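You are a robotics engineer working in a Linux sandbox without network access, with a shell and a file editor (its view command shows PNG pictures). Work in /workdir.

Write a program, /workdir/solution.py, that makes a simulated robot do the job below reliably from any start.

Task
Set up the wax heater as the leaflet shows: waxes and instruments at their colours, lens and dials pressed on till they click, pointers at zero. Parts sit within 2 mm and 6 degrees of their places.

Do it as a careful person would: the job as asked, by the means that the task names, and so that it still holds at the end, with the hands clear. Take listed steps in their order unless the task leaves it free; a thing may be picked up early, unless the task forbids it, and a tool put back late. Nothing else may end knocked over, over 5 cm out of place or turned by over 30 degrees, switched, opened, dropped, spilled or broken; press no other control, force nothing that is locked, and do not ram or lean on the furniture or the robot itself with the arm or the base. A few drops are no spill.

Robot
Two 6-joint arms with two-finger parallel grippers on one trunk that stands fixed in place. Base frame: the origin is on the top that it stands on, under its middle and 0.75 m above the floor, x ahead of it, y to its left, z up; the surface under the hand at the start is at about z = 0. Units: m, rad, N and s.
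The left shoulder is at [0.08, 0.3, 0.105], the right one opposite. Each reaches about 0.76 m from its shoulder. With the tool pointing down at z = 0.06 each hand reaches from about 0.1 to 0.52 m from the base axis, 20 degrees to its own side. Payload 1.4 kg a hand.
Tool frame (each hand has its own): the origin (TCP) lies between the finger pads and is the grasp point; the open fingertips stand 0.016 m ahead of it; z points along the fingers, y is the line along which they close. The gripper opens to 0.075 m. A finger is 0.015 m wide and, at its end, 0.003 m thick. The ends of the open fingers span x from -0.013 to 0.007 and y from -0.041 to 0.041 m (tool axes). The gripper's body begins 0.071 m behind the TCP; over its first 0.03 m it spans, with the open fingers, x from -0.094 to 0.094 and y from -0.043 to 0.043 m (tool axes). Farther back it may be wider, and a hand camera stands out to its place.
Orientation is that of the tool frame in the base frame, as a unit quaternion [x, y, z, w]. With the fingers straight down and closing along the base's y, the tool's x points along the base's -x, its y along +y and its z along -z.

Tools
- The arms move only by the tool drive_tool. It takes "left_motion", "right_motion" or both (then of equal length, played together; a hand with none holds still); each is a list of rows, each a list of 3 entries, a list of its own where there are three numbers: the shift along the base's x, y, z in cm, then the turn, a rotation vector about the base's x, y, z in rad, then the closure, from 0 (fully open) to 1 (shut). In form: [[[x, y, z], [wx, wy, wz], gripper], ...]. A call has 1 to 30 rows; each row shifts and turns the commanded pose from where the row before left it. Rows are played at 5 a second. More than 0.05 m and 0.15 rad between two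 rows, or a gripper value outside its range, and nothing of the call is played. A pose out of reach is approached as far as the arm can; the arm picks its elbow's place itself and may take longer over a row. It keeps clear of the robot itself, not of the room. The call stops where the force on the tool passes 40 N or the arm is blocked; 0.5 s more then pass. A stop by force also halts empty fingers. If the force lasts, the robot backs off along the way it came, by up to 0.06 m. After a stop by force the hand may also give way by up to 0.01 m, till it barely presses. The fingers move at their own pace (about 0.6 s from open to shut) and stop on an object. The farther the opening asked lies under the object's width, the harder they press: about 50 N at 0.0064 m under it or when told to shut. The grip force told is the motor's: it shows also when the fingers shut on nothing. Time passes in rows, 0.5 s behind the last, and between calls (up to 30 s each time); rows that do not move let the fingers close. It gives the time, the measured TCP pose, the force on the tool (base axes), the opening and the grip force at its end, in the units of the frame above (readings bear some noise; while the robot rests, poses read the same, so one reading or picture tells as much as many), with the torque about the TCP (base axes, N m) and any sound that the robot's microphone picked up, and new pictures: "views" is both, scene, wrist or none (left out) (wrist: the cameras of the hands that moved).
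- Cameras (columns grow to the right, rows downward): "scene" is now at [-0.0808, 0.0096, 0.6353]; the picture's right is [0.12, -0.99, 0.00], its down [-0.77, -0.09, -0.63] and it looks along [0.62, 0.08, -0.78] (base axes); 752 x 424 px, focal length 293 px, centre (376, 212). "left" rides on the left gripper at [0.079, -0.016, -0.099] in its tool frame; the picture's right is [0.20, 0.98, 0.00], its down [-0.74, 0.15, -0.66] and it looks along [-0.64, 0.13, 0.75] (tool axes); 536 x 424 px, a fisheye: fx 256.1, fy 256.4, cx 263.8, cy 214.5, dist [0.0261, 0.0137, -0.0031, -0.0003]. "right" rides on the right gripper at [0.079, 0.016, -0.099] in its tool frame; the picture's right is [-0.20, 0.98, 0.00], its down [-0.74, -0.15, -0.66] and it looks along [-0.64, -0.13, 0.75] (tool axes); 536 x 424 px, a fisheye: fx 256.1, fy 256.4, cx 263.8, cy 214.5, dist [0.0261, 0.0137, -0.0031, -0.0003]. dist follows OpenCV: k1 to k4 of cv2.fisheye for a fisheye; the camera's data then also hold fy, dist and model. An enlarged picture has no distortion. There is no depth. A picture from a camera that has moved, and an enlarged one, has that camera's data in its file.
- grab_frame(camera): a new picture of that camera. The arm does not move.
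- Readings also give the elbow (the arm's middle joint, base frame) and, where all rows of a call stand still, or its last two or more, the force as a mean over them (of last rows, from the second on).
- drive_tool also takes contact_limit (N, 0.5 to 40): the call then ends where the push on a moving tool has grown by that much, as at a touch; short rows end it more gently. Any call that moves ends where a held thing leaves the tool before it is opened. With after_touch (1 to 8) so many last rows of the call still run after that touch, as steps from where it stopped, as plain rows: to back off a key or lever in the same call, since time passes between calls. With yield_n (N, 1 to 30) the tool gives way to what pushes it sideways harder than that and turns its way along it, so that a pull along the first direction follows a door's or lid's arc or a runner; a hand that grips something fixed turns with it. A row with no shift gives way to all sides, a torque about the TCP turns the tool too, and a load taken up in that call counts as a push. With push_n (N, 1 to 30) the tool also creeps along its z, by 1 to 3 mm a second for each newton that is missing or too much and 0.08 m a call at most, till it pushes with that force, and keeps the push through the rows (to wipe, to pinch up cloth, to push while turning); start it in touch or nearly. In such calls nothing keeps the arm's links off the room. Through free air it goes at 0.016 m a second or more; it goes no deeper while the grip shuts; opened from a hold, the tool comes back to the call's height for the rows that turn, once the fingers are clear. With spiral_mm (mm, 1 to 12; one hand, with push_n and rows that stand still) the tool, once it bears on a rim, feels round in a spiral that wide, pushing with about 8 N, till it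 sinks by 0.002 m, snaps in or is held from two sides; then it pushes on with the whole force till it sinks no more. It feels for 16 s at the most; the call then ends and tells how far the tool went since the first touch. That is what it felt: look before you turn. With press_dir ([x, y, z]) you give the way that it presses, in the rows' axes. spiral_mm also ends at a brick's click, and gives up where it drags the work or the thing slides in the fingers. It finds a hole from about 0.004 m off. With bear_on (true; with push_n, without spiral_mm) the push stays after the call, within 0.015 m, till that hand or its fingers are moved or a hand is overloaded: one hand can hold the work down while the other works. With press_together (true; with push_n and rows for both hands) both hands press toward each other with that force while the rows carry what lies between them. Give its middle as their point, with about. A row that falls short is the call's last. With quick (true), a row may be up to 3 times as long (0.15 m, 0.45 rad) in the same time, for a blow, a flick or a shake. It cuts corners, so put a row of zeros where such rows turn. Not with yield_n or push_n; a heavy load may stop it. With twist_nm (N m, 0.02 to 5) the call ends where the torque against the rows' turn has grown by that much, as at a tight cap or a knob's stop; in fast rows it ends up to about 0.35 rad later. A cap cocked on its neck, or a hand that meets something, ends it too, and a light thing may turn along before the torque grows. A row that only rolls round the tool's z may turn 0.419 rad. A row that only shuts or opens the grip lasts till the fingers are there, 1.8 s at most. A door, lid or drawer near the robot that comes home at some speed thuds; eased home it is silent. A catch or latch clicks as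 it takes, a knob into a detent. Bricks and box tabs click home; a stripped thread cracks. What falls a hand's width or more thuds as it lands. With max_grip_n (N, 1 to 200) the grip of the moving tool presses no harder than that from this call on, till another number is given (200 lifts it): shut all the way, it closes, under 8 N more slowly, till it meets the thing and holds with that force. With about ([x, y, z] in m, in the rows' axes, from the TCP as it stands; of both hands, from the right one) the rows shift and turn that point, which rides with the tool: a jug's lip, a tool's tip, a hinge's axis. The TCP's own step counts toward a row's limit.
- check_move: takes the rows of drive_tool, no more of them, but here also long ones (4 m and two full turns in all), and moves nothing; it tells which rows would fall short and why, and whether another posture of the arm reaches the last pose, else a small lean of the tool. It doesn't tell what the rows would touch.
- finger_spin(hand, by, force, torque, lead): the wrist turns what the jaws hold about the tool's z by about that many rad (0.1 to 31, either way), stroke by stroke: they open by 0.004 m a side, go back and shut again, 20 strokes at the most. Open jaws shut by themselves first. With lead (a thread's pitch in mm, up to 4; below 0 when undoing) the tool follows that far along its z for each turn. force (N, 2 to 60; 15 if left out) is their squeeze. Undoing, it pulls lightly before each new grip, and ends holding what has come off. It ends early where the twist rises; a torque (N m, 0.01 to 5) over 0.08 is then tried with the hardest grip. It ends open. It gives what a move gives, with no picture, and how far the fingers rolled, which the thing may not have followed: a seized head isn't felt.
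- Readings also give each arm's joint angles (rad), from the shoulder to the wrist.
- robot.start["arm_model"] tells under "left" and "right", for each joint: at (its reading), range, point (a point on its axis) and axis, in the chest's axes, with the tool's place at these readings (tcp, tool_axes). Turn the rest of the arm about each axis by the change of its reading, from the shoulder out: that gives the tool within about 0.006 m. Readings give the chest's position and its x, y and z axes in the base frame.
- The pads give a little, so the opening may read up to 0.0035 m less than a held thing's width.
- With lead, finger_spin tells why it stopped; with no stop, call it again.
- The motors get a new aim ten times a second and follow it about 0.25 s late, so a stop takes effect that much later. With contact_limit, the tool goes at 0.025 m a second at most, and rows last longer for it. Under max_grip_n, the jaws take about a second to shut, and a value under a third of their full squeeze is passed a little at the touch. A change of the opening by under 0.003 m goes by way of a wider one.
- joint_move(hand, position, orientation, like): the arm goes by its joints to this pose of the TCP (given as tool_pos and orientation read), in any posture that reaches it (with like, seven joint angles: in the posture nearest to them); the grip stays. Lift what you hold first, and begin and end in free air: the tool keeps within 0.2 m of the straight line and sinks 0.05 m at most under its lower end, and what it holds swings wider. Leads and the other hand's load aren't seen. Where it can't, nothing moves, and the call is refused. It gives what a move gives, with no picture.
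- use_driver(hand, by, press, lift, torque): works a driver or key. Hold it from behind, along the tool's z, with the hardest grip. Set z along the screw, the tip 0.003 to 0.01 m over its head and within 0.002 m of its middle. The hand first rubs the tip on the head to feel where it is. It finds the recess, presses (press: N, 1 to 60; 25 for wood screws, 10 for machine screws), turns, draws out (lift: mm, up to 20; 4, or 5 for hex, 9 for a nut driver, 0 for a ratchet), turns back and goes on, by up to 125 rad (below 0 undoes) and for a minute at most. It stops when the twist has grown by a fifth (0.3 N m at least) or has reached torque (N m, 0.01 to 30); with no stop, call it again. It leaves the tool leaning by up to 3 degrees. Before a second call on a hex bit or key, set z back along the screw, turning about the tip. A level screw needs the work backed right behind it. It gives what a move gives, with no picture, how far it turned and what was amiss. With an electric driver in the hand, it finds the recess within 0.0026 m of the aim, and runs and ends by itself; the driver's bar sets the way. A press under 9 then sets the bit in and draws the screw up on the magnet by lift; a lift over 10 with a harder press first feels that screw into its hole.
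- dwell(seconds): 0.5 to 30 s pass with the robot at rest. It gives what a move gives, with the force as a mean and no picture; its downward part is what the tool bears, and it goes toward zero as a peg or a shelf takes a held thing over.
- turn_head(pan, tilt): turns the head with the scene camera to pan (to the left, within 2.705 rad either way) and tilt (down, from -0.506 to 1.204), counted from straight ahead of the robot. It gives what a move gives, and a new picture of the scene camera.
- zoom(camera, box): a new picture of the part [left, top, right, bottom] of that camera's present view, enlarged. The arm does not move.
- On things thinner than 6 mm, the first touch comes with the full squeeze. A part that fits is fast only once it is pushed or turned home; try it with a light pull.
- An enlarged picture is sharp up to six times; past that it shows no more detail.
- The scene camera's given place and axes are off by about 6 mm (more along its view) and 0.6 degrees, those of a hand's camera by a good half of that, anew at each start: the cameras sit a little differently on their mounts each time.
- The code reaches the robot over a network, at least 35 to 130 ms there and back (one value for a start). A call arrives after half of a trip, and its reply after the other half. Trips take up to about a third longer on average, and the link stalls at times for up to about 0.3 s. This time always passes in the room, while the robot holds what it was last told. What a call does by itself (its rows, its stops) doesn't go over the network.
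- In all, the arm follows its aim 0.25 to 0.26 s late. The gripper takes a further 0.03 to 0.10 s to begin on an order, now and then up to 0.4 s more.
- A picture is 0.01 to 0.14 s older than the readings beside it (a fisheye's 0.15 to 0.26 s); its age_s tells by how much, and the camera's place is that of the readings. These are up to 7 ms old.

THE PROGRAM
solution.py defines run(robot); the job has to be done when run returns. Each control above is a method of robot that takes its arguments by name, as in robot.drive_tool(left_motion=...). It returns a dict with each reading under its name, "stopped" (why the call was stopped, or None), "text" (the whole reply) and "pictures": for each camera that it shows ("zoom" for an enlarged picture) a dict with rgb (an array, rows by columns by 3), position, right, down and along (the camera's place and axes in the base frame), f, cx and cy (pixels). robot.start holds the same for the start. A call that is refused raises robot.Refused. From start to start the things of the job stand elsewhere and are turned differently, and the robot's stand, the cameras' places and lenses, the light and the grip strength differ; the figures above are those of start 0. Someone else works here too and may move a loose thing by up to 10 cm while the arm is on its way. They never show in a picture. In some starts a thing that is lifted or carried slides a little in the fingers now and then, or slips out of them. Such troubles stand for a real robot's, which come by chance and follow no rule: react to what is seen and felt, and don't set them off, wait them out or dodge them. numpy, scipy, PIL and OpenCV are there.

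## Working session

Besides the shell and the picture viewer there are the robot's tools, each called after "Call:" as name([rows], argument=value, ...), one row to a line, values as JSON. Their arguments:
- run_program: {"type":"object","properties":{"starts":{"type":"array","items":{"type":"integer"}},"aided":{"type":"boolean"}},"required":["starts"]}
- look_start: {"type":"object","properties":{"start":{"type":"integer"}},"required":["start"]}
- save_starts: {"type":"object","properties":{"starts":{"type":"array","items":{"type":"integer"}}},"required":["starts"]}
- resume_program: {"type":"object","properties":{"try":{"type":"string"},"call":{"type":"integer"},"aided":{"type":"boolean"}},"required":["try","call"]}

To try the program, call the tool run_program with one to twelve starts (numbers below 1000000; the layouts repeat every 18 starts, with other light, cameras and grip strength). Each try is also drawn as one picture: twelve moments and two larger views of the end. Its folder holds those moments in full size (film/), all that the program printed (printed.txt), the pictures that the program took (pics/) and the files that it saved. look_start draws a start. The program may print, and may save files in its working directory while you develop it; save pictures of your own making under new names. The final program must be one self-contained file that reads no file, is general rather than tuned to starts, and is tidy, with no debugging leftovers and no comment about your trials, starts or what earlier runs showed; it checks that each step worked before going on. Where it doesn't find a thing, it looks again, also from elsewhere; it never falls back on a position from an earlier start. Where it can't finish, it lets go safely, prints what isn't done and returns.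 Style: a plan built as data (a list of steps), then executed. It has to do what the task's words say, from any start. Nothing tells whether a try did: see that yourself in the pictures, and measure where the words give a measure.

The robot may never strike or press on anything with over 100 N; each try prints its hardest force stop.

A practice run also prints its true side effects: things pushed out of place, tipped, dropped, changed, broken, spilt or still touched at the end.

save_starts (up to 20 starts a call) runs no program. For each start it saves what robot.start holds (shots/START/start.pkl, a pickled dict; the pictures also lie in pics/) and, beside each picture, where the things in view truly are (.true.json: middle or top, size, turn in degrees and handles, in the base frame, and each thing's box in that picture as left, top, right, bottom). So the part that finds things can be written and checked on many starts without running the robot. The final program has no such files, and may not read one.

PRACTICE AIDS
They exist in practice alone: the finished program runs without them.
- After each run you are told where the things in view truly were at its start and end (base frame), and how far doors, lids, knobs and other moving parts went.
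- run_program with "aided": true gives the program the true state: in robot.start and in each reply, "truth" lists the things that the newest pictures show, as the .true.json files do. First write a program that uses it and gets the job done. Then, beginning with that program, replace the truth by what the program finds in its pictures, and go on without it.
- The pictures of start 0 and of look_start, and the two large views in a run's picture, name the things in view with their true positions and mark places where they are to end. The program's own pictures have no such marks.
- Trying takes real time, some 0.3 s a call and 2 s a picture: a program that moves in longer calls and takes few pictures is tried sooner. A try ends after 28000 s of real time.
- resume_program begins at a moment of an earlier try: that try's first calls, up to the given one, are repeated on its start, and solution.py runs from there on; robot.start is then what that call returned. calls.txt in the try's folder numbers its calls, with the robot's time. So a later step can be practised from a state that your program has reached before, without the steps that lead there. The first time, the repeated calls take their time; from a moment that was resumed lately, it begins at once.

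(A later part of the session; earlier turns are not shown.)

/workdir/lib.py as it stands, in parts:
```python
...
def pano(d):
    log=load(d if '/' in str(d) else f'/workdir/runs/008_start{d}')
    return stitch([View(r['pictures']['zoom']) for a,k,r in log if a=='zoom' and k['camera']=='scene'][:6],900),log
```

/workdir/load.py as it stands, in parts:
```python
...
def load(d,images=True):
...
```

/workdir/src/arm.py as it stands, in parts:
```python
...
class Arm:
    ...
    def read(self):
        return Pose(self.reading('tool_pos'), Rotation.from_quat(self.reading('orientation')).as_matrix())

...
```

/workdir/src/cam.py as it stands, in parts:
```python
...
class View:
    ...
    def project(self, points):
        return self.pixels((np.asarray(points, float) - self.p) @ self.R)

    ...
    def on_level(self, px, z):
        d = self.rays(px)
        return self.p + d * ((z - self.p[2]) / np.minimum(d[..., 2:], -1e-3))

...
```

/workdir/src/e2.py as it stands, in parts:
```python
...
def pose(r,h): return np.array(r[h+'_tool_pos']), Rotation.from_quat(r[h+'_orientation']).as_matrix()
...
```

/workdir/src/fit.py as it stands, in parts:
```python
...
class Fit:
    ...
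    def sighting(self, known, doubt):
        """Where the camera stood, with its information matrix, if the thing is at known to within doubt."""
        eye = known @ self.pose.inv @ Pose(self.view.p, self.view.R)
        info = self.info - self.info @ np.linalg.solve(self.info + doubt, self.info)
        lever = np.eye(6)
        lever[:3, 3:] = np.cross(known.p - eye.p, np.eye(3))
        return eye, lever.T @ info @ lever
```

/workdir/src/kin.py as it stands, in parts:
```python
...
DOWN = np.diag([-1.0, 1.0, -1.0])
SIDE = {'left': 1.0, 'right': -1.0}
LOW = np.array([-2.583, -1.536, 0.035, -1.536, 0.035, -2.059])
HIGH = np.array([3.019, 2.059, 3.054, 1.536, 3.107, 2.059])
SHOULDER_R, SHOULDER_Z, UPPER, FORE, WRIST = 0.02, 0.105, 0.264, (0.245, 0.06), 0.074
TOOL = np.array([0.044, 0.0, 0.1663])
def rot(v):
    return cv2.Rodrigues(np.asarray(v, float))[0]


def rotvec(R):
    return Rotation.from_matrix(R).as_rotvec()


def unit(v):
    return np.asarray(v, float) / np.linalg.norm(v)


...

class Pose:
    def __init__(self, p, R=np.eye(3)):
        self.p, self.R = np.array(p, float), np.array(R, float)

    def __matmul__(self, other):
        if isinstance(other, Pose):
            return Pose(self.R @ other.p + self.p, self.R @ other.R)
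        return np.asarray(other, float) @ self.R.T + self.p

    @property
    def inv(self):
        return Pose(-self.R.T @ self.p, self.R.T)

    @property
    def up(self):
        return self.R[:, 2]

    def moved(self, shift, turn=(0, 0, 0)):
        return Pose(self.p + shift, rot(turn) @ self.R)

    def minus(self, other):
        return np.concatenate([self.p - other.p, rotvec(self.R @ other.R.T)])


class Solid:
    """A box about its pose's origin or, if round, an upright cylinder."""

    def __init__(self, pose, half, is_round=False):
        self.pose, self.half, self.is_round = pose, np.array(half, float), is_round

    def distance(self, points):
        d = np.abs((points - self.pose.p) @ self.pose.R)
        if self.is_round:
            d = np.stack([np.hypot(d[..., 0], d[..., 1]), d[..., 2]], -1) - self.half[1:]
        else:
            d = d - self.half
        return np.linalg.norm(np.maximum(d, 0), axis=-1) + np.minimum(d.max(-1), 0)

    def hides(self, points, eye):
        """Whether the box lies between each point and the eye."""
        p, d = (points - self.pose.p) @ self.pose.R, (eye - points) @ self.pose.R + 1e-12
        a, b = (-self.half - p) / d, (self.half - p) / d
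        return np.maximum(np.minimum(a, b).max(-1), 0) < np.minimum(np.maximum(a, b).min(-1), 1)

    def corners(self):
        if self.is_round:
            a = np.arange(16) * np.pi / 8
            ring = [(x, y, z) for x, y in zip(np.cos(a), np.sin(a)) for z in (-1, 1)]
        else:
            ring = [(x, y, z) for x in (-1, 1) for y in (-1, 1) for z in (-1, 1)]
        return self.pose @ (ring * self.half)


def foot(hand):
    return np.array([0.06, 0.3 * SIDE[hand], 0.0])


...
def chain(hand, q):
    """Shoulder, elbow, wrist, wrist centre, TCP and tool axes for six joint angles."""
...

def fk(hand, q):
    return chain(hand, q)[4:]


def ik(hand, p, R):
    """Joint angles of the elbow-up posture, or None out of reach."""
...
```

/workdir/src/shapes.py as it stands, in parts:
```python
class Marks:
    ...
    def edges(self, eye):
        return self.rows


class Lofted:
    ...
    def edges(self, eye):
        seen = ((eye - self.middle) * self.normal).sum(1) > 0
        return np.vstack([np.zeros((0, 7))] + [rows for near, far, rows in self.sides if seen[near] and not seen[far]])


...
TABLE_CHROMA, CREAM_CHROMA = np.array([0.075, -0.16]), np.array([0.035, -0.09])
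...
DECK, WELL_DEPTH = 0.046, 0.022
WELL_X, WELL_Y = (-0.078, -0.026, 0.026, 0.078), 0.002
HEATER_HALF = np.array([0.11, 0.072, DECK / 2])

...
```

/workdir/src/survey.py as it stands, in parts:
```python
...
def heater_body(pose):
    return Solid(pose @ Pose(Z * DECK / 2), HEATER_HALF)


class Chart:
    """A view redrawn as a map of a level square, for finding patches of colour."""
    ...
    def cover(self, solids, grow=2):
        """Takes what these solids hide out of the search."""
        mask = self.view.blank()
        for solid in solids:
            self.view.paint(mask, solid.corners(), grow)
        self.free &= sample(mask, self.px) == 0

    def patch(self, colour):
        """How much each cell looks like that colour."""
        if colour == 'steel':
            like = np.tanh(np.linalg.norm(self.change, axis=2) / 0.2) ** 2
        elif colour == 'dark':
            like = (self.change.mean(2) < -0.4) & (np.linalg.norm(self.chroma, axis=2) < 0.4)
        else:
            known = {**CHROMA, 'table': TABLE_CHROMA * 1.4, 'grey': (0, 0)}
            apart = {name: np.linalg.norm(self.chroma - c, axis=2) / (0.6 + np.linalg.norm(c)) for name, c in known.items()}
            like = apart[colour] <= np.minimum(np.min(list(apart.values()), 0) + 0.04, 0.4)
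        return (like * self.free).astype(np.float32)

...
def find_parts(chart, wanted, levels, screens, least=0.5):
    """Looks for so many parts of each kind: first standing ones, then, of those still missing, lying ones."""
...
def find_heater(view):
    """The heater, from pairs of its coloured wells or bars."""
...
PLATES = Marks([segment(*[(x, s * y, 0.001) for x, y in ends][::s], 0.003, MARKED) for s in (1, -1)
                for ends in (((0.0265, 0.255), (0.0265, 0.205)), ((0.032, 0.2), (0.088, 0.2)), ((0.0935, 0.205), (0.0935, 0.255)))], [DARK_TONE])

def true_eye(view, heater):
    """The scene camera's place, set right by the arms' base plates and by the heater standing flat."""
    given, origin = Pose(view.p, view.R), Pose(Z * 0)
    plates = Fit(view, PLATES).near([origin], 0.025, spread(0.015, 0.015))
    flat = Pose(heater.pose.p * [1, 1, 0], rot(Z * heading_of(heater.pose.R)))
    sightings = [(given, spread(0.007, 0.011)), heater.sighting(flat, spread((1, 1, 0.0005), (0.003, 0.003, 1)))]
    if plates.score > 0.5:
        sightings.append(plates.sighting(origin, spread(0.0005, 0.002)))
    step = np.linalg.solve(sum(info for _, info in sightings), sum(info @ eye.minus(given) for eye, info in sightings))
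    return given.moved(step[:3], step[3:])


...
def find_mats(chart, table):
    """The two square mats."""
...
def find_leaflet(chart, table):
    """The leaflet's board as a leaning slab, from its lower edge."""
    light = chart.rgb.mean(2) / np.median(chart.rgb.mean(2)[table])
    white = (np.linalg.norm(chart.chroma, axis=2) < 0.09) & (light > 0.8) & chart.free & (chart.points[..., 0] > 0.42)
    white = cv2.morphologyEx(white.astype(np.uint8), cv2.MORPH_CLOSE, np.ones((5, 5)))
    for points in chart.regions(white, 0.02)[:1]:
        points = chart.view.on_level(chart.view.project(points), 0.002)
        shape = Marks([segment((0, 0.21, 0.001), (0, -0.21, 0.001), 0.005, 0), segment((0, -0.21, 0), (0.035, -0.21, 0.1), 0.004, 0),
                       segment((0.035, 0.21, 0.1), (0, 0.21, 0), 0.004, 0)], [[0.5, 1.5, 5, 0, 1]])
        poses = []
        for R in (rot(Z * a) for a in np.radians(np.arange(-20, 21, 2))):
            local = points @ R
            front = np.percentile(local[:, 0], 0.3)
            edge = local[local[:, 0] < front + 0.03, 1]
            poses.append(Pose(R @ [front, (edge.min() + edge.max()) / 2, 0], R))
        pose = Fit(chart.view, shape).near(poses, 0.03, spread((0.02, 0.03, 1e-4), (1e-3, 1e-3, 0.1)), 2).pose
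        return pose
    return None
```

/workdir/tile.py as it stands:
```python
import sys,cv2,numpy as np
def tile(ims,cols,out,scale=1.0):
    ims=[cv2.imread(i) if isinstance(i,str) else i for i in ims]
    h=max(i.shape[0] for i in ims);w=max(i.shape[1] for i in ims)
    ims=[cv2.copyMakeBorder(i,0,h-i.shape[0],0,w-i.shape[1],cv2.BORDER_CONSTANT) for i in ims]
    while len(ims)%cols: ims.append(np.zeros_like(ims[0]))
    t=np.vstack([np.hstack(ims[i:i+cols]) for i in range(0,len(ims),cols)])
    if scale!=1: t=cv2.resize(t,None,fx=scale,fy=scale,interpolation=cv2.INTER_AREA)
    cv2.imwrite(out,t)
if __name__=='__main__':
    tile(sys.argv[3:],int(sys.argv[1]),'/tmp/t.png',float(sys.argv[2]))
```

```bash
cd /workdir; cat lib.py; echo ------; cat meas.py | head -60; echo -----; cat src/dev.py src/eh.py src/e5.py; echo ----; cat mk.sh py.py mock.py; ls runs runs/008_start0 runs/008_start0/pics | head -80
```

```text
import sys,os
sys.path.insert(0,'/workdir')
from load import load
from tile import tile
for f in 'kin cam fit turned shapes parts survey space'.split():
    if os.path.exists(f'/workdir/src/{f}.py'): exec(compile(open(f'/workdir/src/{f}.py').read(),f'/workdir/src/{f}.py','exec'))
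np.set_printoptions(precision=4,suppress=True,linewidth=170)
def draw(fit,pose=None,scale=1,im=None,col=(0,255,0),rad=6):
    if im is None: im=cv2.resize(fit.view.rgb[:,:,::-1],None,fx=scale,fy=scale,interpolation=cv2.INTER_CUBIC).copy()
    P,u,n,t=fit.lay(pose or fit.pose,2000)
    for a in u: cv2.circle(im,tuple(np.round(((a+.5)*scale-.5)*8).astype(int)),rad,col,-1,cv2.LINE_AA,3)
    return im
def pano(d):
    log=load(d if '/' in str(d) else f'/workdir/runs/008_start{d}')
    return stitch([View(r['pictures']['zoom']) for a,k,r in log if a=='zoom' and k['camera']=='scene'][:6],900),log
------
# dev: fit profile parameters + poses on several pictures
from lib import *
from scipy.optimize import minimize
def getpics(run):
    log=load(run); return {int(p['file'].split('/')[-1][:3]):p for n,k,r in log for c,p in r['pictures'].items() if c=='zoom'}
def energy(F,pose):
    P,u,n,t=F.lay(pose,2000); s,g=F.strength(u,n,t,0,1); return np.tanh(g[:,0]*0.5).mean()
def paramfit(make,x0,free,views,poses,move=True,gain=0.1,iters=3,span=0.8):
    x=np.array(x0,float); Fs=[Fit(v,make(x)) for v in views]; poses=list(poses)
    for it in range(iters):
        if move:
            for i,F in enumerate(Fs): poses[i]=F.run(poses[i],spread(0.01,0.2),6).pose
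        for k in free:
            g=x[k]+np.linspace(-span,span,17)/(1+it); g=g[g>0.25] if x0[k]>0 else g; e=[]
            for val in g:
                y=x.copy(); y[k]=val; sh=make(y); [setattr(F,'shape',sh) for F in Fs]; e.append(np.mean([energy(F,p) for F,p in zip(Fs,poses)]))
            x[k]=g[np.argmax(e)]; sh=make(x); [setattr(F,'shape',sh) for F in Fs]
    return x,Fs,poses
-----

# ---- development logging (not part of the final program)
import pickle, time as _time
class Logged:
    def __init__(s, robot):
        s._r = robot; s.start = robot.start; s.Refused = robot.Refused; s.log = [('start', {}, s._strip(robot.start))]; s.n = 0
    def _strip(s, r):
        o = {k: v for k, v in r.items() if k != 'pictures'}
        o['pictures'] = {c: {k: v for k, v in p.items() if k != 'rgb'} for c, p in (r.get('pictures') or {}).items()}
        return o
    def __getattr__(s, name):
        def call(**kw):
            s.n += 1
            try:
                r = getattr(s._r, name)(**kw)
            except s.Refused as e:
                s.log.append((name, kw, {'refused': str(e), 'pictures': {}})); raise
            s.log.append((name, kw, s._strip(r)))
            return r
        return call
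    def dump(s):
        pickle.dump(s.log, open('log.pkl', 'wb'))
np.set_printoptions(precision=4,suppress=True,linewidth=150)
OUT=open('out.txt','w')
def say(*a): print(*a,file=OUT,flush=True)
def run(robot):
    robot=Logged(robot)
    try: go(robot)
    finally: robot.dump()
def polar(h,r,az,z,tilt,yaw=0):
    return Pose(foot(h)+[r*np.cos(az),r*np.sin(az),z],tool_axes(az+yaw,np.radians(tilt)))
def azr(h,p):
    d=np.array(p)-foot(h); return np.arctan2(d[1],d[0]),np.hypot(d[0],d[1])
def setup(robot):
    L=Link(robot); A={h:Arm(L,h) for h in SIDE}
    H=[t for t in robot.start['truth'] if t['name']=='wax heater'][0]
    T=Pose([*H['centre'][:2],0],rot(Z*np.radians(H['yaw'])))
    L.drive({a:[a.solve(polar(h,0.3,azr(h,a.tool().p)[0],0.2,25)),a.solve(polar(h,0.25,0,0.28,45))] for h,a in A.items()})
    S=HeaterShape()
    for h,a in A.items():
        az,r=azr(h,T.p)
        for i,(rr,z,t,yaw) in enumerate([(r-0.17,0.17,10,0),(r-0.05,0.15,25,0.5),(r-0.05,0.12,25,-0.5),(r-0.16,0.12,30,0)]):
            a.follow([a.solve(polar(h,min(rr,0.46),az,z,t,yaw))],rest=1)
            v=a.picture(T@[0,0,DECK],0.11); F=Fit(v,S)
            F.run(F.search(T,int(v.f[0]*(0.14 if i==0 else 0.05)),4),spread(0.02,0.1),v.f[0]*0.04)
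            a.learn(v,*eye_from(v,F,T)); say(h,F.score,F.pose.minus(T),np.degrees(a.zero),a.mount.minus(a.given_mount))
        a.follow([a.solve(polar(h,0.25,0,0.28,45))])
    return L,A,T
def line(a,goal,n=4):
    s=Pose(*fk(a.hand,a.motors(a.command)+a.zero)); d=goal.minus(s)
    return [a.solve(s.moved(d[:3]*k/n,d[3:]*k/n),0) for k in range(1,n+1)]
def settle(a,goal,tol=0.001,n=4):
    for i in range(n):
        e=goal.minus(a.tool())
        if np.linalg.norm(e[:3])<tol: break
        a.follow([a.motors(a.command)+0.8*(a.solve(goal,0)-a.motors())])
def go(robot):
    L=Link(robot); A={h:Arm(L,h) for h in SIDE}
    H=[t for t in robot.start['truth'] if t['name']=='wax heater'][0]
    T=Pose([*H['centre'][:2],0],rot(Z*np.radians(H['yaw'])))
    L.drive({a:[a.solve(polar(h,0.3,azr(h,a.tool().p)[0],0.2,25)),a.solve(polar(h,0.25,0,0.28,45)),a.solve(polar(h,0.2,0,0.5,90))] for h,a in A.items()})
    c=L.call('turn_head',pan=0.0,tilt=1.1)['pictures']['scene']; f=900
    for v in (-0.235,0.215):
        for u in (-0.76,0,0.76):
            b=[c['cx']+c['f']*(u-376/f),c['cy']+c['f']*(v-212/f),c['cx']+c['f']*(u+376/f),c['cy']+c['f']*(v+212/f)]
            L.call('zoom',camera='scene',box=[float(x) for x in np.clip(b,0,[752,424,752,424])])
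    for cl in (0.8,0.0):
        L.drive({a:[a.motors(a.command)] for a in A.values()},closure=cl,rest=3)
        for a in A.values(): a.picture(a.tool()@[0,0,0.005],0.05)
    L.drive({a:[a.solve(polar(h,0.25,0,0.28,45))] for h,a in A.items()})
    for h,a in A.items():
        az,r=azr(h,T.p)
        for rr,da,z,t,yaw in [(r-0.17,0,0.18,15,0),(r-0.1,0.25,0.18,20,-0.7),(r-0.1,-0.25,0.18,20,0.7)]:
            q=a.solve(polar(h,np.clip(rr,0.2,0.4),az+da,z,t,yaw))
            if q is None: continue
            a.follow([q],rest=1); a.picture(T@[0,0,DECK],0.13)
        for az in (-0.3*SIDE[h],0.3*SIDE[h]):
            a.follow([a.solve(polar(h,0.2,az,0.18,15))],rest=1); a.picture(a.tool().p*[1,1,0]+[0.1,0,0],0.16)
        a.follow([a.solve(polar(h,0.25,0,0.28,45))])
----
cd /workdir; cat $(for f in "$@"; do echo src/$f.py; done) > solution.py
import sys; sys.path.insert(0,"/workdir"); exec(open(sys.argv[1]).read())
import sys,pickle,json,runpy,os,numpy as np
sys.path.insert(0,'/workdir/src')
from kin import *
class Mock:
    class Refused(Exception): pass
    def __init__(s,n):
        s.start=pickle.load(open(f'/workdir/shots/{n}/start.pkl','rb')); s.start['truth']=json.load(open(f'/workdir/shots/{n}/pics/000_scene.true.json'))['things']
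        s.P={h:[np.array(s.start[h+'_tool_pos']),Rotation.from_quat(s.start[h+'_orientation']).as_matrix()] for h in SIDE}; s.t=0
    def rep(s):
        r=dict(s.start); r['clock']=s.t; r['pictures']=dict(r['pictures']); r['pictures']['zoom']=r['pictures']['scene']
        for h,(p,R) in s.P.items():
            r[h+'_tool_pos']=list(p); r[h+'_orientation']=list(Rotation.from_matrix(R).as_quat())
            q=ik(h,p,R); r[h+'_joint angles']=list(np.insert(q,2,0))
        return r
    def drive_tool(s,**kw):
        for h in SIDE:
            m=kw.get(h+'_motion')
            if not m: continue
            assert len(m)<=30
            for d,w,g in m:
                assert np.linalg.norm(d)<=5 and np.linalg.norm(w)<=0.15 and 0<=g<=1
                s.P[h][0]=s.P[h][0]+np.array(d)/100; s.P[h][1]=rot(w)@s.P[h][1]
                if joint_margin(ik(h,*s.P[h]))<0: print('OUT OF REACH',h,s.P[h][0])
            n=len(m)
        s.t+=0.5+0.2*n
        return s.rep()
    def __getattr__(s,n): return lambda **kw: s.rep()
if __name__=='__main__':
    os.chdir('/tmp')
    for n in sys.argv[1:]:
        g=runpy.run_path('/workdir/solution.py'); g['Arm'].learn=lambda *a:None; g['run'](Mock(int(n)))
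runs:
002_start0
003_start0
004_start0
004_start11
004_start13
004_start3
005_start0
005_start11
005_start13
005_start3
006_start3
007_start3
008_start0
008_start1
008_start2
008_start3
008_start4
008_start5
008_start6
008_start7
008_start8

runs/008_start0:
calls.txt
film
film.png
log.pkl
out.txt
pics
printed.txt
solution.py

runs/008_start0/pics:
000_left.json
000_left.png
000_right.json
000_right.png
000_scene.json
000_scene.png
002_scene.json
002_scene.png
003_zoom.json
003_zoom.png
004_zoom.json
004_zoom.png
005_zoom.json
005_zoom.png
006_zoom.json
006_zoom.png
007_zoom.json
007_zoom.png
008_zoom.json
008_zoom.png
010_zoom.json
010_zoom.png
011_zoom.json
011_zoom.png
013_zoom.json
013_zoom.png
014_zoom.json
014_zoom.png
018_zoom.json
018_zoom.png
020_zoom.json
020_zoom.png
023_zoom.json
023_zoom.png
025_zoom.json
025_zoom.png
027_zoom.json
027_zoom.png
031_zoom.json
031_zoom.png
033_zoom.json
033_zoom.png
036_zoom.json
036_zoom.png
038_zoom.json
038_zoom.png
```

```bash
cd /workdir; cat > /tmp/a.py <<'E'
from lib import *
v,log=pano(0)
cv2.imwrite('/tmp/p0.png',cv2.resize(v.rgb[:,:,::-1],None,fx=0.75,fy=0.75,interpolation=cv2.INTER_AREA)); print(v.rgb.shape)
import json
print(json.dumps(json.load(open('shots/0/pics/000_scene.true.json'))['things'][:3]))
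print(open('runs/008_start0/printed.txt').read()[:3000])
E
python3 py.py /tmp/a.py; cat load.py
```

```text
(828, 2119, 3)
[{"name": "wax heater", "centre": [0.368, 0.068, 0.028], "size": [0.22, 0.144, 0.055], "yaw": -92.0, "tilt": 0, "foot_top_z": [0.0, 0.055], "box": [328, 191, 421, 254]}, {"name": "steel wax pot", "centre": [0.55, 0.464, 0.019], "size": [0.036, 0.036, 0.038], "yaw": -121.0, "tilt": 0, "foot_top_z": [0.0, 0.038], "box": [249, 156, 259, 172]}, {"name": "red wax plug", "centre": [0.139, 0.2, 0.013], "size": [0.027, 0.027, 0.026], "yaw": -113.0, "tilt": 0, "foot_top_z": [0.0, 0.026], "box": [297, 294, 311, 310]}]

import pickle,glob,json,os,cv2,numpy as np
def load(d,images=True):
    log=pickle.load(open(d+'/log.pkl','rb'))
    files=sorted(glob.glob(d+'/pics/*.png'),key=lambda f:int(os.path.basename(f).split('_')[0]))
    by={}
    for f in files: by.setdefault(os.path.basename(f)[:-4].split('_')[1],[]).append(f)
    for name,kw,r in log:
        for c,p in r['pictures'].items():
            if by.get(c):
                p['file']=by[c].pop(0)
                if images: p['rgb']=cv2.imread(p['file'])[:,:,::-1].copy()
    return log
```

View /tmp/p0.png

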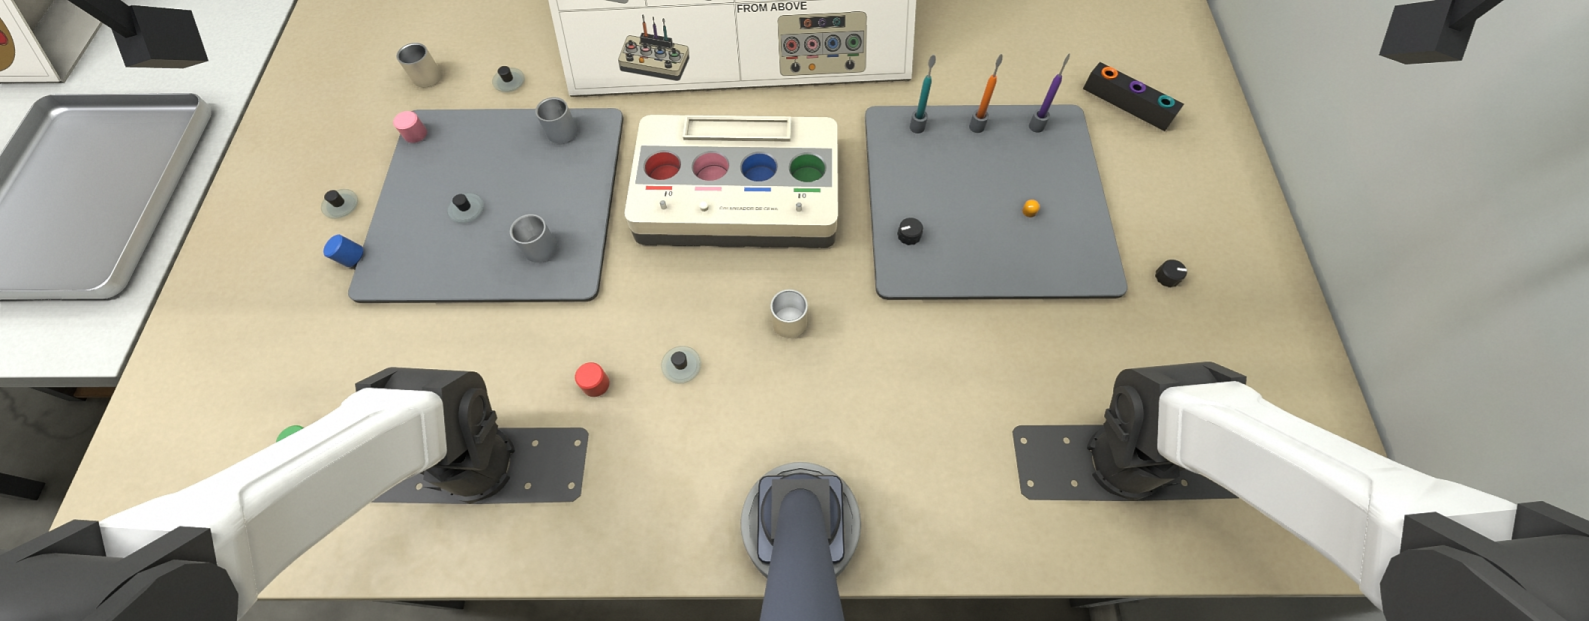

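View /workdir/start0/pics/000_scene.png

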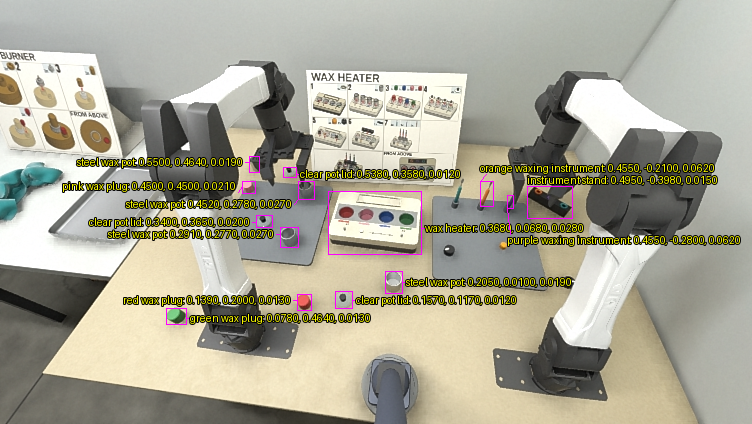

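```bash
cd /workdir; python3 - <<'E'
import re
s=open('src/kin.py').read()
a=s.index('class Pose:'); b=s.index('class Solid:')
s=s[:a]+'''class Pose:
    """A place and axes, or an array of them."""

    def __init__(self, p, R=np.eye(3)):
        self.p, self.R = np.array(p, float), np.array(R, float)

    def __matmul__(self, other):
        if isinstance(other, Pose):
            return Pose((self.R @ other.p[..., None])[..., 0] + self.p, self.R @ other.R)
        return np.asarray(other, float) @ np.swapaxes(self.R, -1, -2) + (self.p if self.p.ndim == 1 else self.p[..., None, :])

    def __getitem__(self, index):
        return Pose(self.p[index], self.R[index])

    @property
    def inv(self):
        return Pose(-self.R.T @ self.p, self.R.T)

    @property
    def up(self):
        return self.R[..., 2]

    def moved(self, shift, turn=(0, 0, 0)):
        return Pose(self.p + shift, rot(turn) @ self.R)

    def minus(self, other):
        return np.concatenate([self.p - other.p, rotvec(self.R @ other.R.T)])


def stack(poses):
    return Pose([pose.p for pose in poses], [pose.R for pose in poses])


'''+s[b:]
a=s.index('def ik(')
s=s[:a]+'''def ik(hand, pose):
    """Joint angles of the elbow-up posture; not numbers out of reach."""
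    s = SIDE[hand]
    x, y, z = np.moveaxis(pose.p - pose.R @ TOOL - foot(hand), -1, 0)
    az = np.arctan2(y, x)
    first, second, high = np.moveaxis(pose.R * DOWN.diagonal(), (-2, -1), (0, 1))
    out, across = first * np.cos(az) + second * np.sin(az), second * np.cos(az) - first * np.sin(az)
    pitch = np.arctan2(out[2], high[2])
    roll = np.arctan2(-across[2], np.hypot(out[2], high[2]))
    ahead = out * np.cos(pitch) - high * np.sin(pitch)
    r = np.hypot(x, y) - SHOULDER_R + WRIST * np.sin(pitch)
    h = z - SHOULDER_Z + WRIST * np.cos(pitch)
    fore = np.hypot(*FORE)
    c = (r * r + h * h - UPPER ** 2 - fore ** 2) / (2 * UPPER * fore)
    bend = np.arccos(np.where(np.abs(c) < 1, c, np.nan))
    q1 = np.arctan2(r, h) - np.arctan2(fore * np.sin(bend), UPPER + fore * c)
    q2 = bend + np.arctan2(FORE[1], FORE[0])
    return np.stack([-s * az, q1, q2, pitch + np.pi - q1 - q2, s * roll + np.pi / 2, s * np.arctan2(-ahead[1], ahead[0])], -1)


def joint_margin(q):
    return np.nan_to_num(np.minimum(q - LOW, HIGH - q).min(-1), nan=-1.0)


def heading_of(R):
    return np.arctan2(R[1, 0], R[0, 0])


def flat(pose, level=0.0):
    return Pose([*pose.p[:2], level], rot(Z * heading_of(pose.R)))
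'''
s=s.replace('''def fk(hand, q):
    return chain(hand, q)[4:]''','''def fk(hand, q):
    return Pose(*chain(hand, q)[4:])''')
s=s.replace("LOW = np.array([-2.583, -1.536, 0.035,","LOW = np.array([-2.583, -1.536, 0.55,")
s=s.replace('''        d = np.abs((points - self.pose.p) @ self.pose.R)
        if self.is_round:
            d = np.stack([np.hypot(d[..., 0], d[..., 1]), d[..., 2]], -1) - self.half[1:]
        else:
            d = d - self.half
        return np.linalg.norm(np.maximum(d, 0), axis=-1) + np.minimum(d.max(-1), 0)
''','''        x, y, z = (np.abs(points @ axis - self.pose.p @ axis) for axis in self.pose.R.T)
        d = [np.hypot(x, y) - self.half[0]] if self.is_round else [x - self.half[0], y - self.half[1]]
        d = np.array(d + [z - self.half[2]])
        return np.sqrt((np.maximum(d, 0) ** 2).sum(0)) + np.minimum(d.max(0), 0)
''')
open('src/kin.py','w').write(s)
E
cat > /tmp/a.py <<'E'
from lib import *
import time
rng=np.random.default_rng(0)
for h in SIDE:
    qs=np.array([0,0.4,1.4,1.0,1.57,0])+rng.normal(size=(200,6))*0.3
    P=stack([fk(h,q) for q in qs]); e=np.abs(ik(h,P)-qs).max(1); print((e>1e-9).sum(), ik(h,P[3])-qs[3])
v,log=pano(0); r=[r for a,k,r in log if a=='turn_head'][0]
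print(r['left_joint angles'], v.p, r.keys())
print(log[0][2]['arm_model'].keys())
E
python3 py.py /tmp/a.py; python3 - <<'E'
import json
for c in 'scene left right'.split():
    print([(t['name'],t['centre'],t['tilt']) for t in json.load(open(f'/workdir/shots/5/pics/000_{c}.true.json'))['things']])
E
```

```text
0 [-0. -0.  0. -0.  0. -0.]
0 [-0.  0. -0. -0.  0. -0.]
[0.079, -0.665, 0.0, 1.335, 0.906, 1.651, 0.0] [-0.0943 -0.      0.6199] dict_keys(['stopped', 'text', 'clock', 'left_tool_pos', 'left_orientation', 'left_wrist_force', 'left_torque', 'left_grip_width', 'left_grip_force', 'left_joint angles', 'left_elbow', 'right_tool_pos', 'right_orientation', 'right_wrist_force', 'right_torque', 'right_grip_width', 'right_grip_force', 'right_joint angles', 'right_elbow', 'chest position', 'chest axes', 'head pan, tilt', 'truth', 'pictures'])
dict_keys(['left', 'right'])
[('wax heater', [0.35, -0.142, 0.028], 0), ('steel wax pot', [0.472, -0.186, 0.019], 0), ('red wax plug', [0.31, 0.245, 0.021], 0), ('clear pot lid', [0.298, 0.35, 0.012], 0), ('steel wax pot', [0.317, 0.012, 0.027], 0), ('pink wax plug', [0.518, 0.175, 0.013], 90), ('clear pot lid', [0.16, -0.111, 0.012], 0), ('steel wax pot', [0.103, 0.114, 0.019], 0), ('blue wax plug', [0.521, 0.221, 0.013], 90), ('clear pot lid', [0.186, 0.167, 0.012], 0), ('steel wax pot', [0.408, 0.19, 0.027], 0), ('green wax plug', [0.218, -0.115, 0.013], 0), ('clear pot lid', [0.38, 0.279, 0.016], 26), ('instrument stand', [0.478, -0.574, 0.011], 90), ('orange waxing instrument', [0.455, -0.41, 0.062], 0), ('purple waxing instrument', [0.455, -0.48, 0.062], 0)]
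[('wax heater', [0.35, -0.142, 0.028], 0), ('steel wax pot', [0.472, -0.186, 0.019], 0), ('red wax plug', [0.31, 0.245, 0.021], 0), ('clear pot lid', [0.298, 0.35, 0.012], 0), ('steel wax pot', [0.317, 0.012, 0.027], 0), ('pink wax plug', [0.518, 0.175, 0.013], 90), ('clear pot lid', [0.16, -0.111, 0.012], 0), ('steel wax pot', [0.103, 0.114, 0.019], 0), ('blue wax plug', [0.521, 0.221, 0.013], 90), ('clear pot lid', [0.186, 0.167, 0.012], 0), ('steel wax pot', [0.408, 0.19, 0.027], 0), ('green wax plug', [0.218, -0.115, 0.013], 0), ('clear pot lid', [0.38, 0.279, 0.016], 26), ('instrument stand', [0.478, -0.574, 0.011], 90), ('orange waxing instrument', [0.455, -0.41, 0.062], 0), ('purple waxing instrument', [0.455, -0.48, 0.062], 0)]
[('wax heater', [0.35, -0.142, 0.028], 0), ('steel wax pot', [0.472, -0.186, 0.019], 0), ('red wax plug', [0.31, 0.245, 0.021], 0), ('clear pot lid', [0.298, 0.35, 0.012], 0), ('steel wax pot', [0.317, 0.012, 0.027], 0), ('pink wax plug', [0.518, 0.175, 0.013], 90), ('clear pot lid', [0.16, -0.111, 0.012], 0), ('steel wax pot', [0.103, 0.114, 0.019], 0), ('blue wax plug', [0.521, 0.221, 0.013], 90), ('clear pot lid', [0.186, 0.167, 0.012], 0), ('steel wax pot', [0.408, 0.19, 0.027], 0), ('green wax plug', [0.218, -0.115, 0.013], 0), ('clear pot lid', [0.38, 0.279, 0.016], 26), ('instrument stand', [0.478, -0.574, 0.011], 90), ('orange waxing instrument', [0.455, -0.41, 0.062], 0), ('purple waxing instrument', [0.455, -0.48, 0.062], 0)]
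```

```bash
cd /workdir; cat > src/space.py <<'E'


# ---------------------------------------------------------------- free space
def beam(a, b, half):
    along = unit(b - a)
    across = unit(np.cross(along, Z + 1e-3 * X))
    return Solid(Pose((a + b) / 2, np.column_stack([along, across, np.cross(along, across)])), (np.linalg.norm(b - a) / 2 + half, half, half))


def bones(hand, q):
    """An arm's bulk, without its base."""
    shoulder, elbow, wrist, centre, tcp, R = chain(hand, q)
    tool = Pose(tcp, R)
    return [beam(shoulder, elbow, 0.034), beam(elbow, wrist, 0.04), beam(wrist, centre, 0.036), Solid(Pose(elbow), (0.055,) * 3),
            Solid(tool @ Pose((-0.04, 0, -0.06)), (0.06, 0.05, 0.08)), beam(tool @ (0, 0, -0.125), tool @ (0.095, -0.019 * SIDE[hand], -0.114), 0.022)]


BASES = [Solid(Pose(foot(hand) + Z * 0.06), (0.052, 0.052, 0.085), True) for hand in SIDE]
BASES += [Solid(Pose((0.018, 0, 0)), (0.058, 0.058, 0.03), True), Solid(Pose((0.005, 0, 0.25)), (0.03, 0.03, 0.25), True)]
BASE_PLATES = [Solid(Pose(foot(hand)), (0.036, 0.1, 0.003)) for hand in SIDE]

FINGER = np.array([(x, y, z, r) for z, x0, x1, n, y, r in (
    (14.7, -4.7, 5.2, 3, 1.3, 1.3), (10, -8.3, 5, 4, 1.9, 1.9), (4, -13, 4.5, 4, 2.6, 2.5), (-3, -19, 4, 5, 3.4, 3), (-11, -26, 4, 5, 4.2, 3.6),
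    (-20, -35, 3, 5, 6, 5.5), (-30, -44, 1, 5, 8.3, 7.5), (-41, -53, 0, 4, 11.3, 10), (-56, -86, -2, 6, 14, 13)) for x in np.linspace(x0, x1, n)]) / 1000
BODY = np.array([(x, y, -79, 19) for x in (-86, -58, -31, -3) for y in (-28, 0, 28)] + [(-44, 0, -110, 34), (-44, 0, -140, 36), (-44, 0, -180, 50)]
                + [(x, -0.2 * x, -120, 15) for x in (10, 35, 60)] + [(95, -19, -114, 22)]) / 1000


def hand_balls(hand, opening):
    """The gripper as balls in the tool's axes: rows of middle and radius."""
    finger = FINGER + [0, opening / 2, 0, 0]
    return np.vstack([finger, finger * [1, -1, 1, 1], BODY * [1, SIDE[hand], 1, 1]])


def clearance(tools, balls, solids, most=0.03):
    """How far the balls stay from the table and the solids, at each of these tool poses."""
    points = tools @ balls[:, :3]
    least = np.minimum((points[..., 2] - balls[:, 3]).min(-1), most)
    middle = balls[:, :3].mean(0)
    reach = (np.linalg.norm(balls[:, :3] - middle, axis=1) + balls[:, 3]).max() + most
    middles, low = (tools @ middle[None])[:, 0], (points[..., 2] - balls[:, 3]).min(0, initial=1.0)
    for solid in solids:
        rows = np.flatnonzero((solid.distance(middles) < reach) & (least > -0.003))
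        used = np.flatnonzero(low < solid.corners()[:, 2].max() + most)
        if len(rows) and len(used):
            least[rows] = np.minimum(least[rows], (solid.distance(points[rows[:, None], used]) - balls[used, 3]).min(-1))
    return least


class Room:
    """What stands on the table."""

    def __init__(self):
        self.heater = None
        self.mats, self.sides, self.fixed, self.loose, self.placed = [], [], [], [], []

    def level(self, point):
        """The height of what lies under a point."""
        under = [s for s in self.mats + BASE_PLATES + [heater_body(self.heater)] if s.distance(point * [1, 1, 0] + Z * 0.001) < 0]
        return max([s.pose.p[2] + s.half[2] for s in under], default=0.0)

    def heater_solids(self):
        trim = [Solid(Pose((0, FRAME_Y, DECK)), (0.0586, 0.0157, 0.005)), Solid(Pose(STUB), (0.0045, 0.0045, 0.006), True)]
        trim += [Solid(Pose(p), (0.003, 0.003, 0.009), True) for p in SHAFTS]
        return [heater_body(self.heater)] + [Solid(self.heater @ s.pose, s.half, s.is_round) for s in trim]

    def solids(self, without=None):
        parts = [s for part in self.loose + self.placed if part is not without for s in part.solids()]
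        return BASES + BASE_PLATES + self.mats + self.sides + self.fixed + self.heater_solids() + parts
E
python3 - <<'E'
s=open('/workdir/src/shapes.py').read()
s=s.replace("HEATER_HALF =","SHAFTS, STUB, FRAME_Y = ((-0.07, -0.053, DECK), (0.07, -0.053, DECK)), (-0.028, -0.053, DECK), 0.052\nHEATER_HALF =")
open('/workdir/src/shapes.py','w').write(s)
s=open('/workdir/src/survey.py').read()
s=s.replace("(((0.0265, 0.255), (0.0265, 0.205)), ((0.032, 0.2), (0.088, 0.2)), ((0.0935, 0.205), (0.0935, 0.255)))","(((0.024, 0.255), (0.024, 0.207)), ((0.031, 0.2), (0.089, 0.2)), ((0.096, 0.207), (0.096, 0.255)))")
s=s.replace('''    flat = Pose(heater.pose.p * [1, 1, 0], rot(Z * heading_of(heater.pose.R)))
''','').replace("heater.sighting(flat,","heater.sighting(flat(heater.pose),")
s=s.replace('''def heading_of(R):
    return np.arctan2(R[1, 0], R[0, 0])


''','')
s+='''

def table_cast(view):
    """The scene camera's colour cast, from the table top between the arms."""
    near = Chart(view, -0.012, (0.17, 0), (0.07, 0.25))
    return np.median(near.chroma[near.free], 0) + view.cast - TABLE_CHROMA


def find_sides(chart, table):
    """Walls that stand for whatever lies beyond the table's left and right edges."""
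    table = cv2.morphologyEx(table.astype(np.uint8), cv2.MORPH_OPEN, np.ones((7, 7))) > 0
    rows = [i for i in range(0, len(table), 4) if 0.15 < chart.points[i, 0, 0] < 0.55 and table[i].any()]
    sides = []
    for s in (1, -1):
        ends = chart.view.on_level(np.array([chart.px[i][table[i]][::-s][0] for i in rows]), 0.0)
        slope = np.median((ends[len(ends) // 2:][:len(ends) // 2, 1] - ends[:len(ends) // 2, 1]) / (ends[len(ends) // 2, 0] - ends[0, 0]))
        edge = Pose((0, np.median(ends[:, 1] - slope * ends[:, 0]), 0), rot(Z * np.arctan(slope)))
        sides.append(Solid(edge @ Pose((0, s * 0.5, 0)), (2, 0.5, 1)))
    return sides


def chart_room(view, room, arms):
    """Finds what the scene camera's view shows of the heater and the furniture; gives the rest as a chart."""
    view.cast = table_cast(view)
    heater = find_heater(view)
    if heater is None or heater.score < 0.45:
        return None
    given, eye = Pose(view.p, view.R), true_eye(view, heater)
    view.p, view.R = eye.p, eye.R
    room.heater = flat(eye @ given.inv @ heater.pose)
    chart = Chart(view, 0.004)
    chart.cover([heater_body(room.heater)] + BASES + BASE_PLATES + arms)
    if not room.sides:
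        table = (np.linalg.norm(chart.chroma - TABLE_CHROMA, axis=2) < 0.08) & chart.free
        room.sides = find_sides(chart, table)
        chart.keep_off(room.sides)
        room.mats = find_mats(chart, table)
        room.fixed = find_leaflet(chart, table)
    chart.keep_off(room.sides)
    chart.cover(room.fixed[:1])
    return chart
'''
s=s.replace('''    def patch(self, colour):''','''    def keep_off(self, solids):
        for solid in solids:
            self.free &= solid.distance(self.points) > 0.025

    def patch(self, colour):''')
s=s.replace('''        return pose
    return None
''','''        board = pose @ Pose(Z * 0, rot(Y * 0.33))
        return [Solid(board @ Pose((0.006, 0, 0.15)), (0.008, 0.213, 0.155)), Solid(pose @ Pose((0.16, 0, 0)), (0.06, 0.21, 0.28))]
    return []
''')
open('/workdir/src/survey.py','w').write(s)
E
cat > t_survey.py <<'E'
from lib import *
import json,time
NAMES={'pot':'steel wax pot','lid':'clear pot lid','stand':'instrument stand'}
def wire(im,v,s,col):
    c=s.corners(); c=c[(c-v.p)@v.R[:,2]>0.02]
    if len(c)>2: cv2.polylines(im,[cv2.convexHull(np.clip(v.project(c),-2e4,2e4).round().astype(np.int32))],True,col,1)
def one(d,n):
    t0=time.time()
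    v,log=pano(d); r=[r for a,k,r in log if a=='turn_head'][0]
    arms=[b for h in SIDE for b in bones(h,np.delete(r[h+'_joint angles'],2))]
    room=Room(); g=Pose(v.p,v.R); chart=chart_room(v,room,arms); t1=time.time()
    T=json.load(open(f'shots/{n%18}/pics/000_scene.true.json'))['things']
    parts=find_parts(chart,STOCK,room.level,[heater_body(room.heater)]); t2=time.time()
    print(n,'eye',Pose(v.p,v.R).minus(g)*1000,'heater',(room.heater.p-T[0]['centre'])[:2]*1000,'t %.1f %.1f'%(t1-t0,t2-t1),'missing',[(k.name,k.colour,m-sum(p.kind is k for p in parts)) for k,m in STOCK.items() if m>sum(p.kind is k for p in parts)])
    im=v.rgb[:,:,::-1].copy(); out=[]
    for s in room.mats+room.fixed+BASES+BASE_PLATES+arms: wire(im,v,s,(255,128,0))
    for s in room.sides:
        a=s.pose@[[0,-np.sign(s.pose.p[1])*.5,0],[.7,-np.sign(s.pose.p[1])*.5,0]]; cv2.polylines(im,[v.project(a).astype(np.int32)],False,(255,128,0),2)
    for p in parts:
        for s in p.solids(): wire(im,v,s,(0,255,0))
        cv2.putText(im,'%s %.2f'%(p.kind.name,p.score),tuple(v.project(p.middle).astype(int)+[22,0]),0,0.6,(0,0,255),2)
        c=[t for t in T if p.kind.name in t['name'].split()[-1] and (p.kind.name not in('plug','instrument') or p.kind.colour in t['name'])]
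        tilt=np.degrees(np.arccos(np.clip(p.pose.up[2],-1,1)))
        t=min(c,key=lambda t:np.linalg.norm(p.middle-t['centre'])) if c else None
        e=np.linalg.norm((p.middle-t['centre'])[:2])*1000 if t else -1
        if e>3 or p.score<0.65 or t and abs(tilt-t['tilt'])>8: out.append('%s s%.2f e%.0f tilt %.0f/%s'%(p.kind.name,p.score,e,tilt,t and t['tilt']))
    print('   ',out)
    cv2.imwrite(f'/tmp/s{n}.png',cv2.resize(im,None,fx=0.7,fy=0.7,interpolation=cv2.INTER_AREA))
if __name__=='__main__':
    for a in sys.argv[1:]: one(a,int(a.split('start')[-1]))
E
python3 t_survey.py 0 1 2
```

```text
0 eye [-8.7934  5.1477 -0.438   1.2241  0.4945 -3.3913] heater [-0.9554  0.2396] t 3.3 6.9 missing [('plug', 'green', 1), ('dial', 'dark', 1)]
    ['stand s0.90 e4 tilt 5/0', 'instrument s0.95 e26 tilt 1/0', 'instrument s0.95 e21 tilt 2/0', 'plug s0.86 e10 tilt 22/24', 'plug s0.81 e5 tilt 4/0', 'pot s0.79 e6 tilt 5/0', 'pot s0.74 e8 tilt 174/0', 'lid s0.73 e5 tilt 1/0', 'pot s0.71 e7 tilt 5/0', 'lid s0.69 e16 tilt 4/0', 'lid s0.68 e138 tilt 162/0', 'pot s0.65 e378 tilt 164/0']
1 eye [-8.1669 -7.8787 -3.6096 12.9346 -5.1683  5.7707] heater [-4.9571 -2.847 ] t 3.0 6.2 missing [('plug', 'pink', 1), ('plug', 'green', 1), ('lens', 'amber', 1), ('lid', 'dark', 2)]
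    ['stand s0.93 e4 tilt 2/0', 'instrument s0.97 e16 tilt 2/0', 'instrument s0.93 e17 tilt 1/0', 'plug s0.92 e9 tilt 4/0', 'pot s0.81 e4 tilt 1/0', 'lid s0.74 e14 tilt 1/0', 'pot s0.70 e9 tilt 172/0', 'pot s0.52 e589 tilt 91/0', 'lid s0.51 e108 tilt 132/0', 'pot s0.49 e350 tilt 74/0']
2 eye [ -6.7787  -8.8887  -0.389   10.1798 -14.4244   6.3517] heater [-0.1914  0.1482] t 2.1 5.5 missing [('plug', 'pink', 1), ('plug', 'green', 1), ('pot', 'steel', 1)]
    ['instrument s0.96 e28 tilt 1/0', 'instrument s0.93 e5 tilt 2/0', 'plug s0.91 e8 tilt 5/0', 'pot s0.86 e4 tilt 3/0', 'lid s0.75 e7 tilt 3/0', 'lid s0.71 e270 tilt 131/0', 'lid s0.66 e4 tilt 0/0', 'pot s0.55 e290 tilt 96/0']
```

```bash
cd /workdir; python3 tile.py 1 1 /tmp/s0.png /tmp/s1.png
```

```text
(no output)
```

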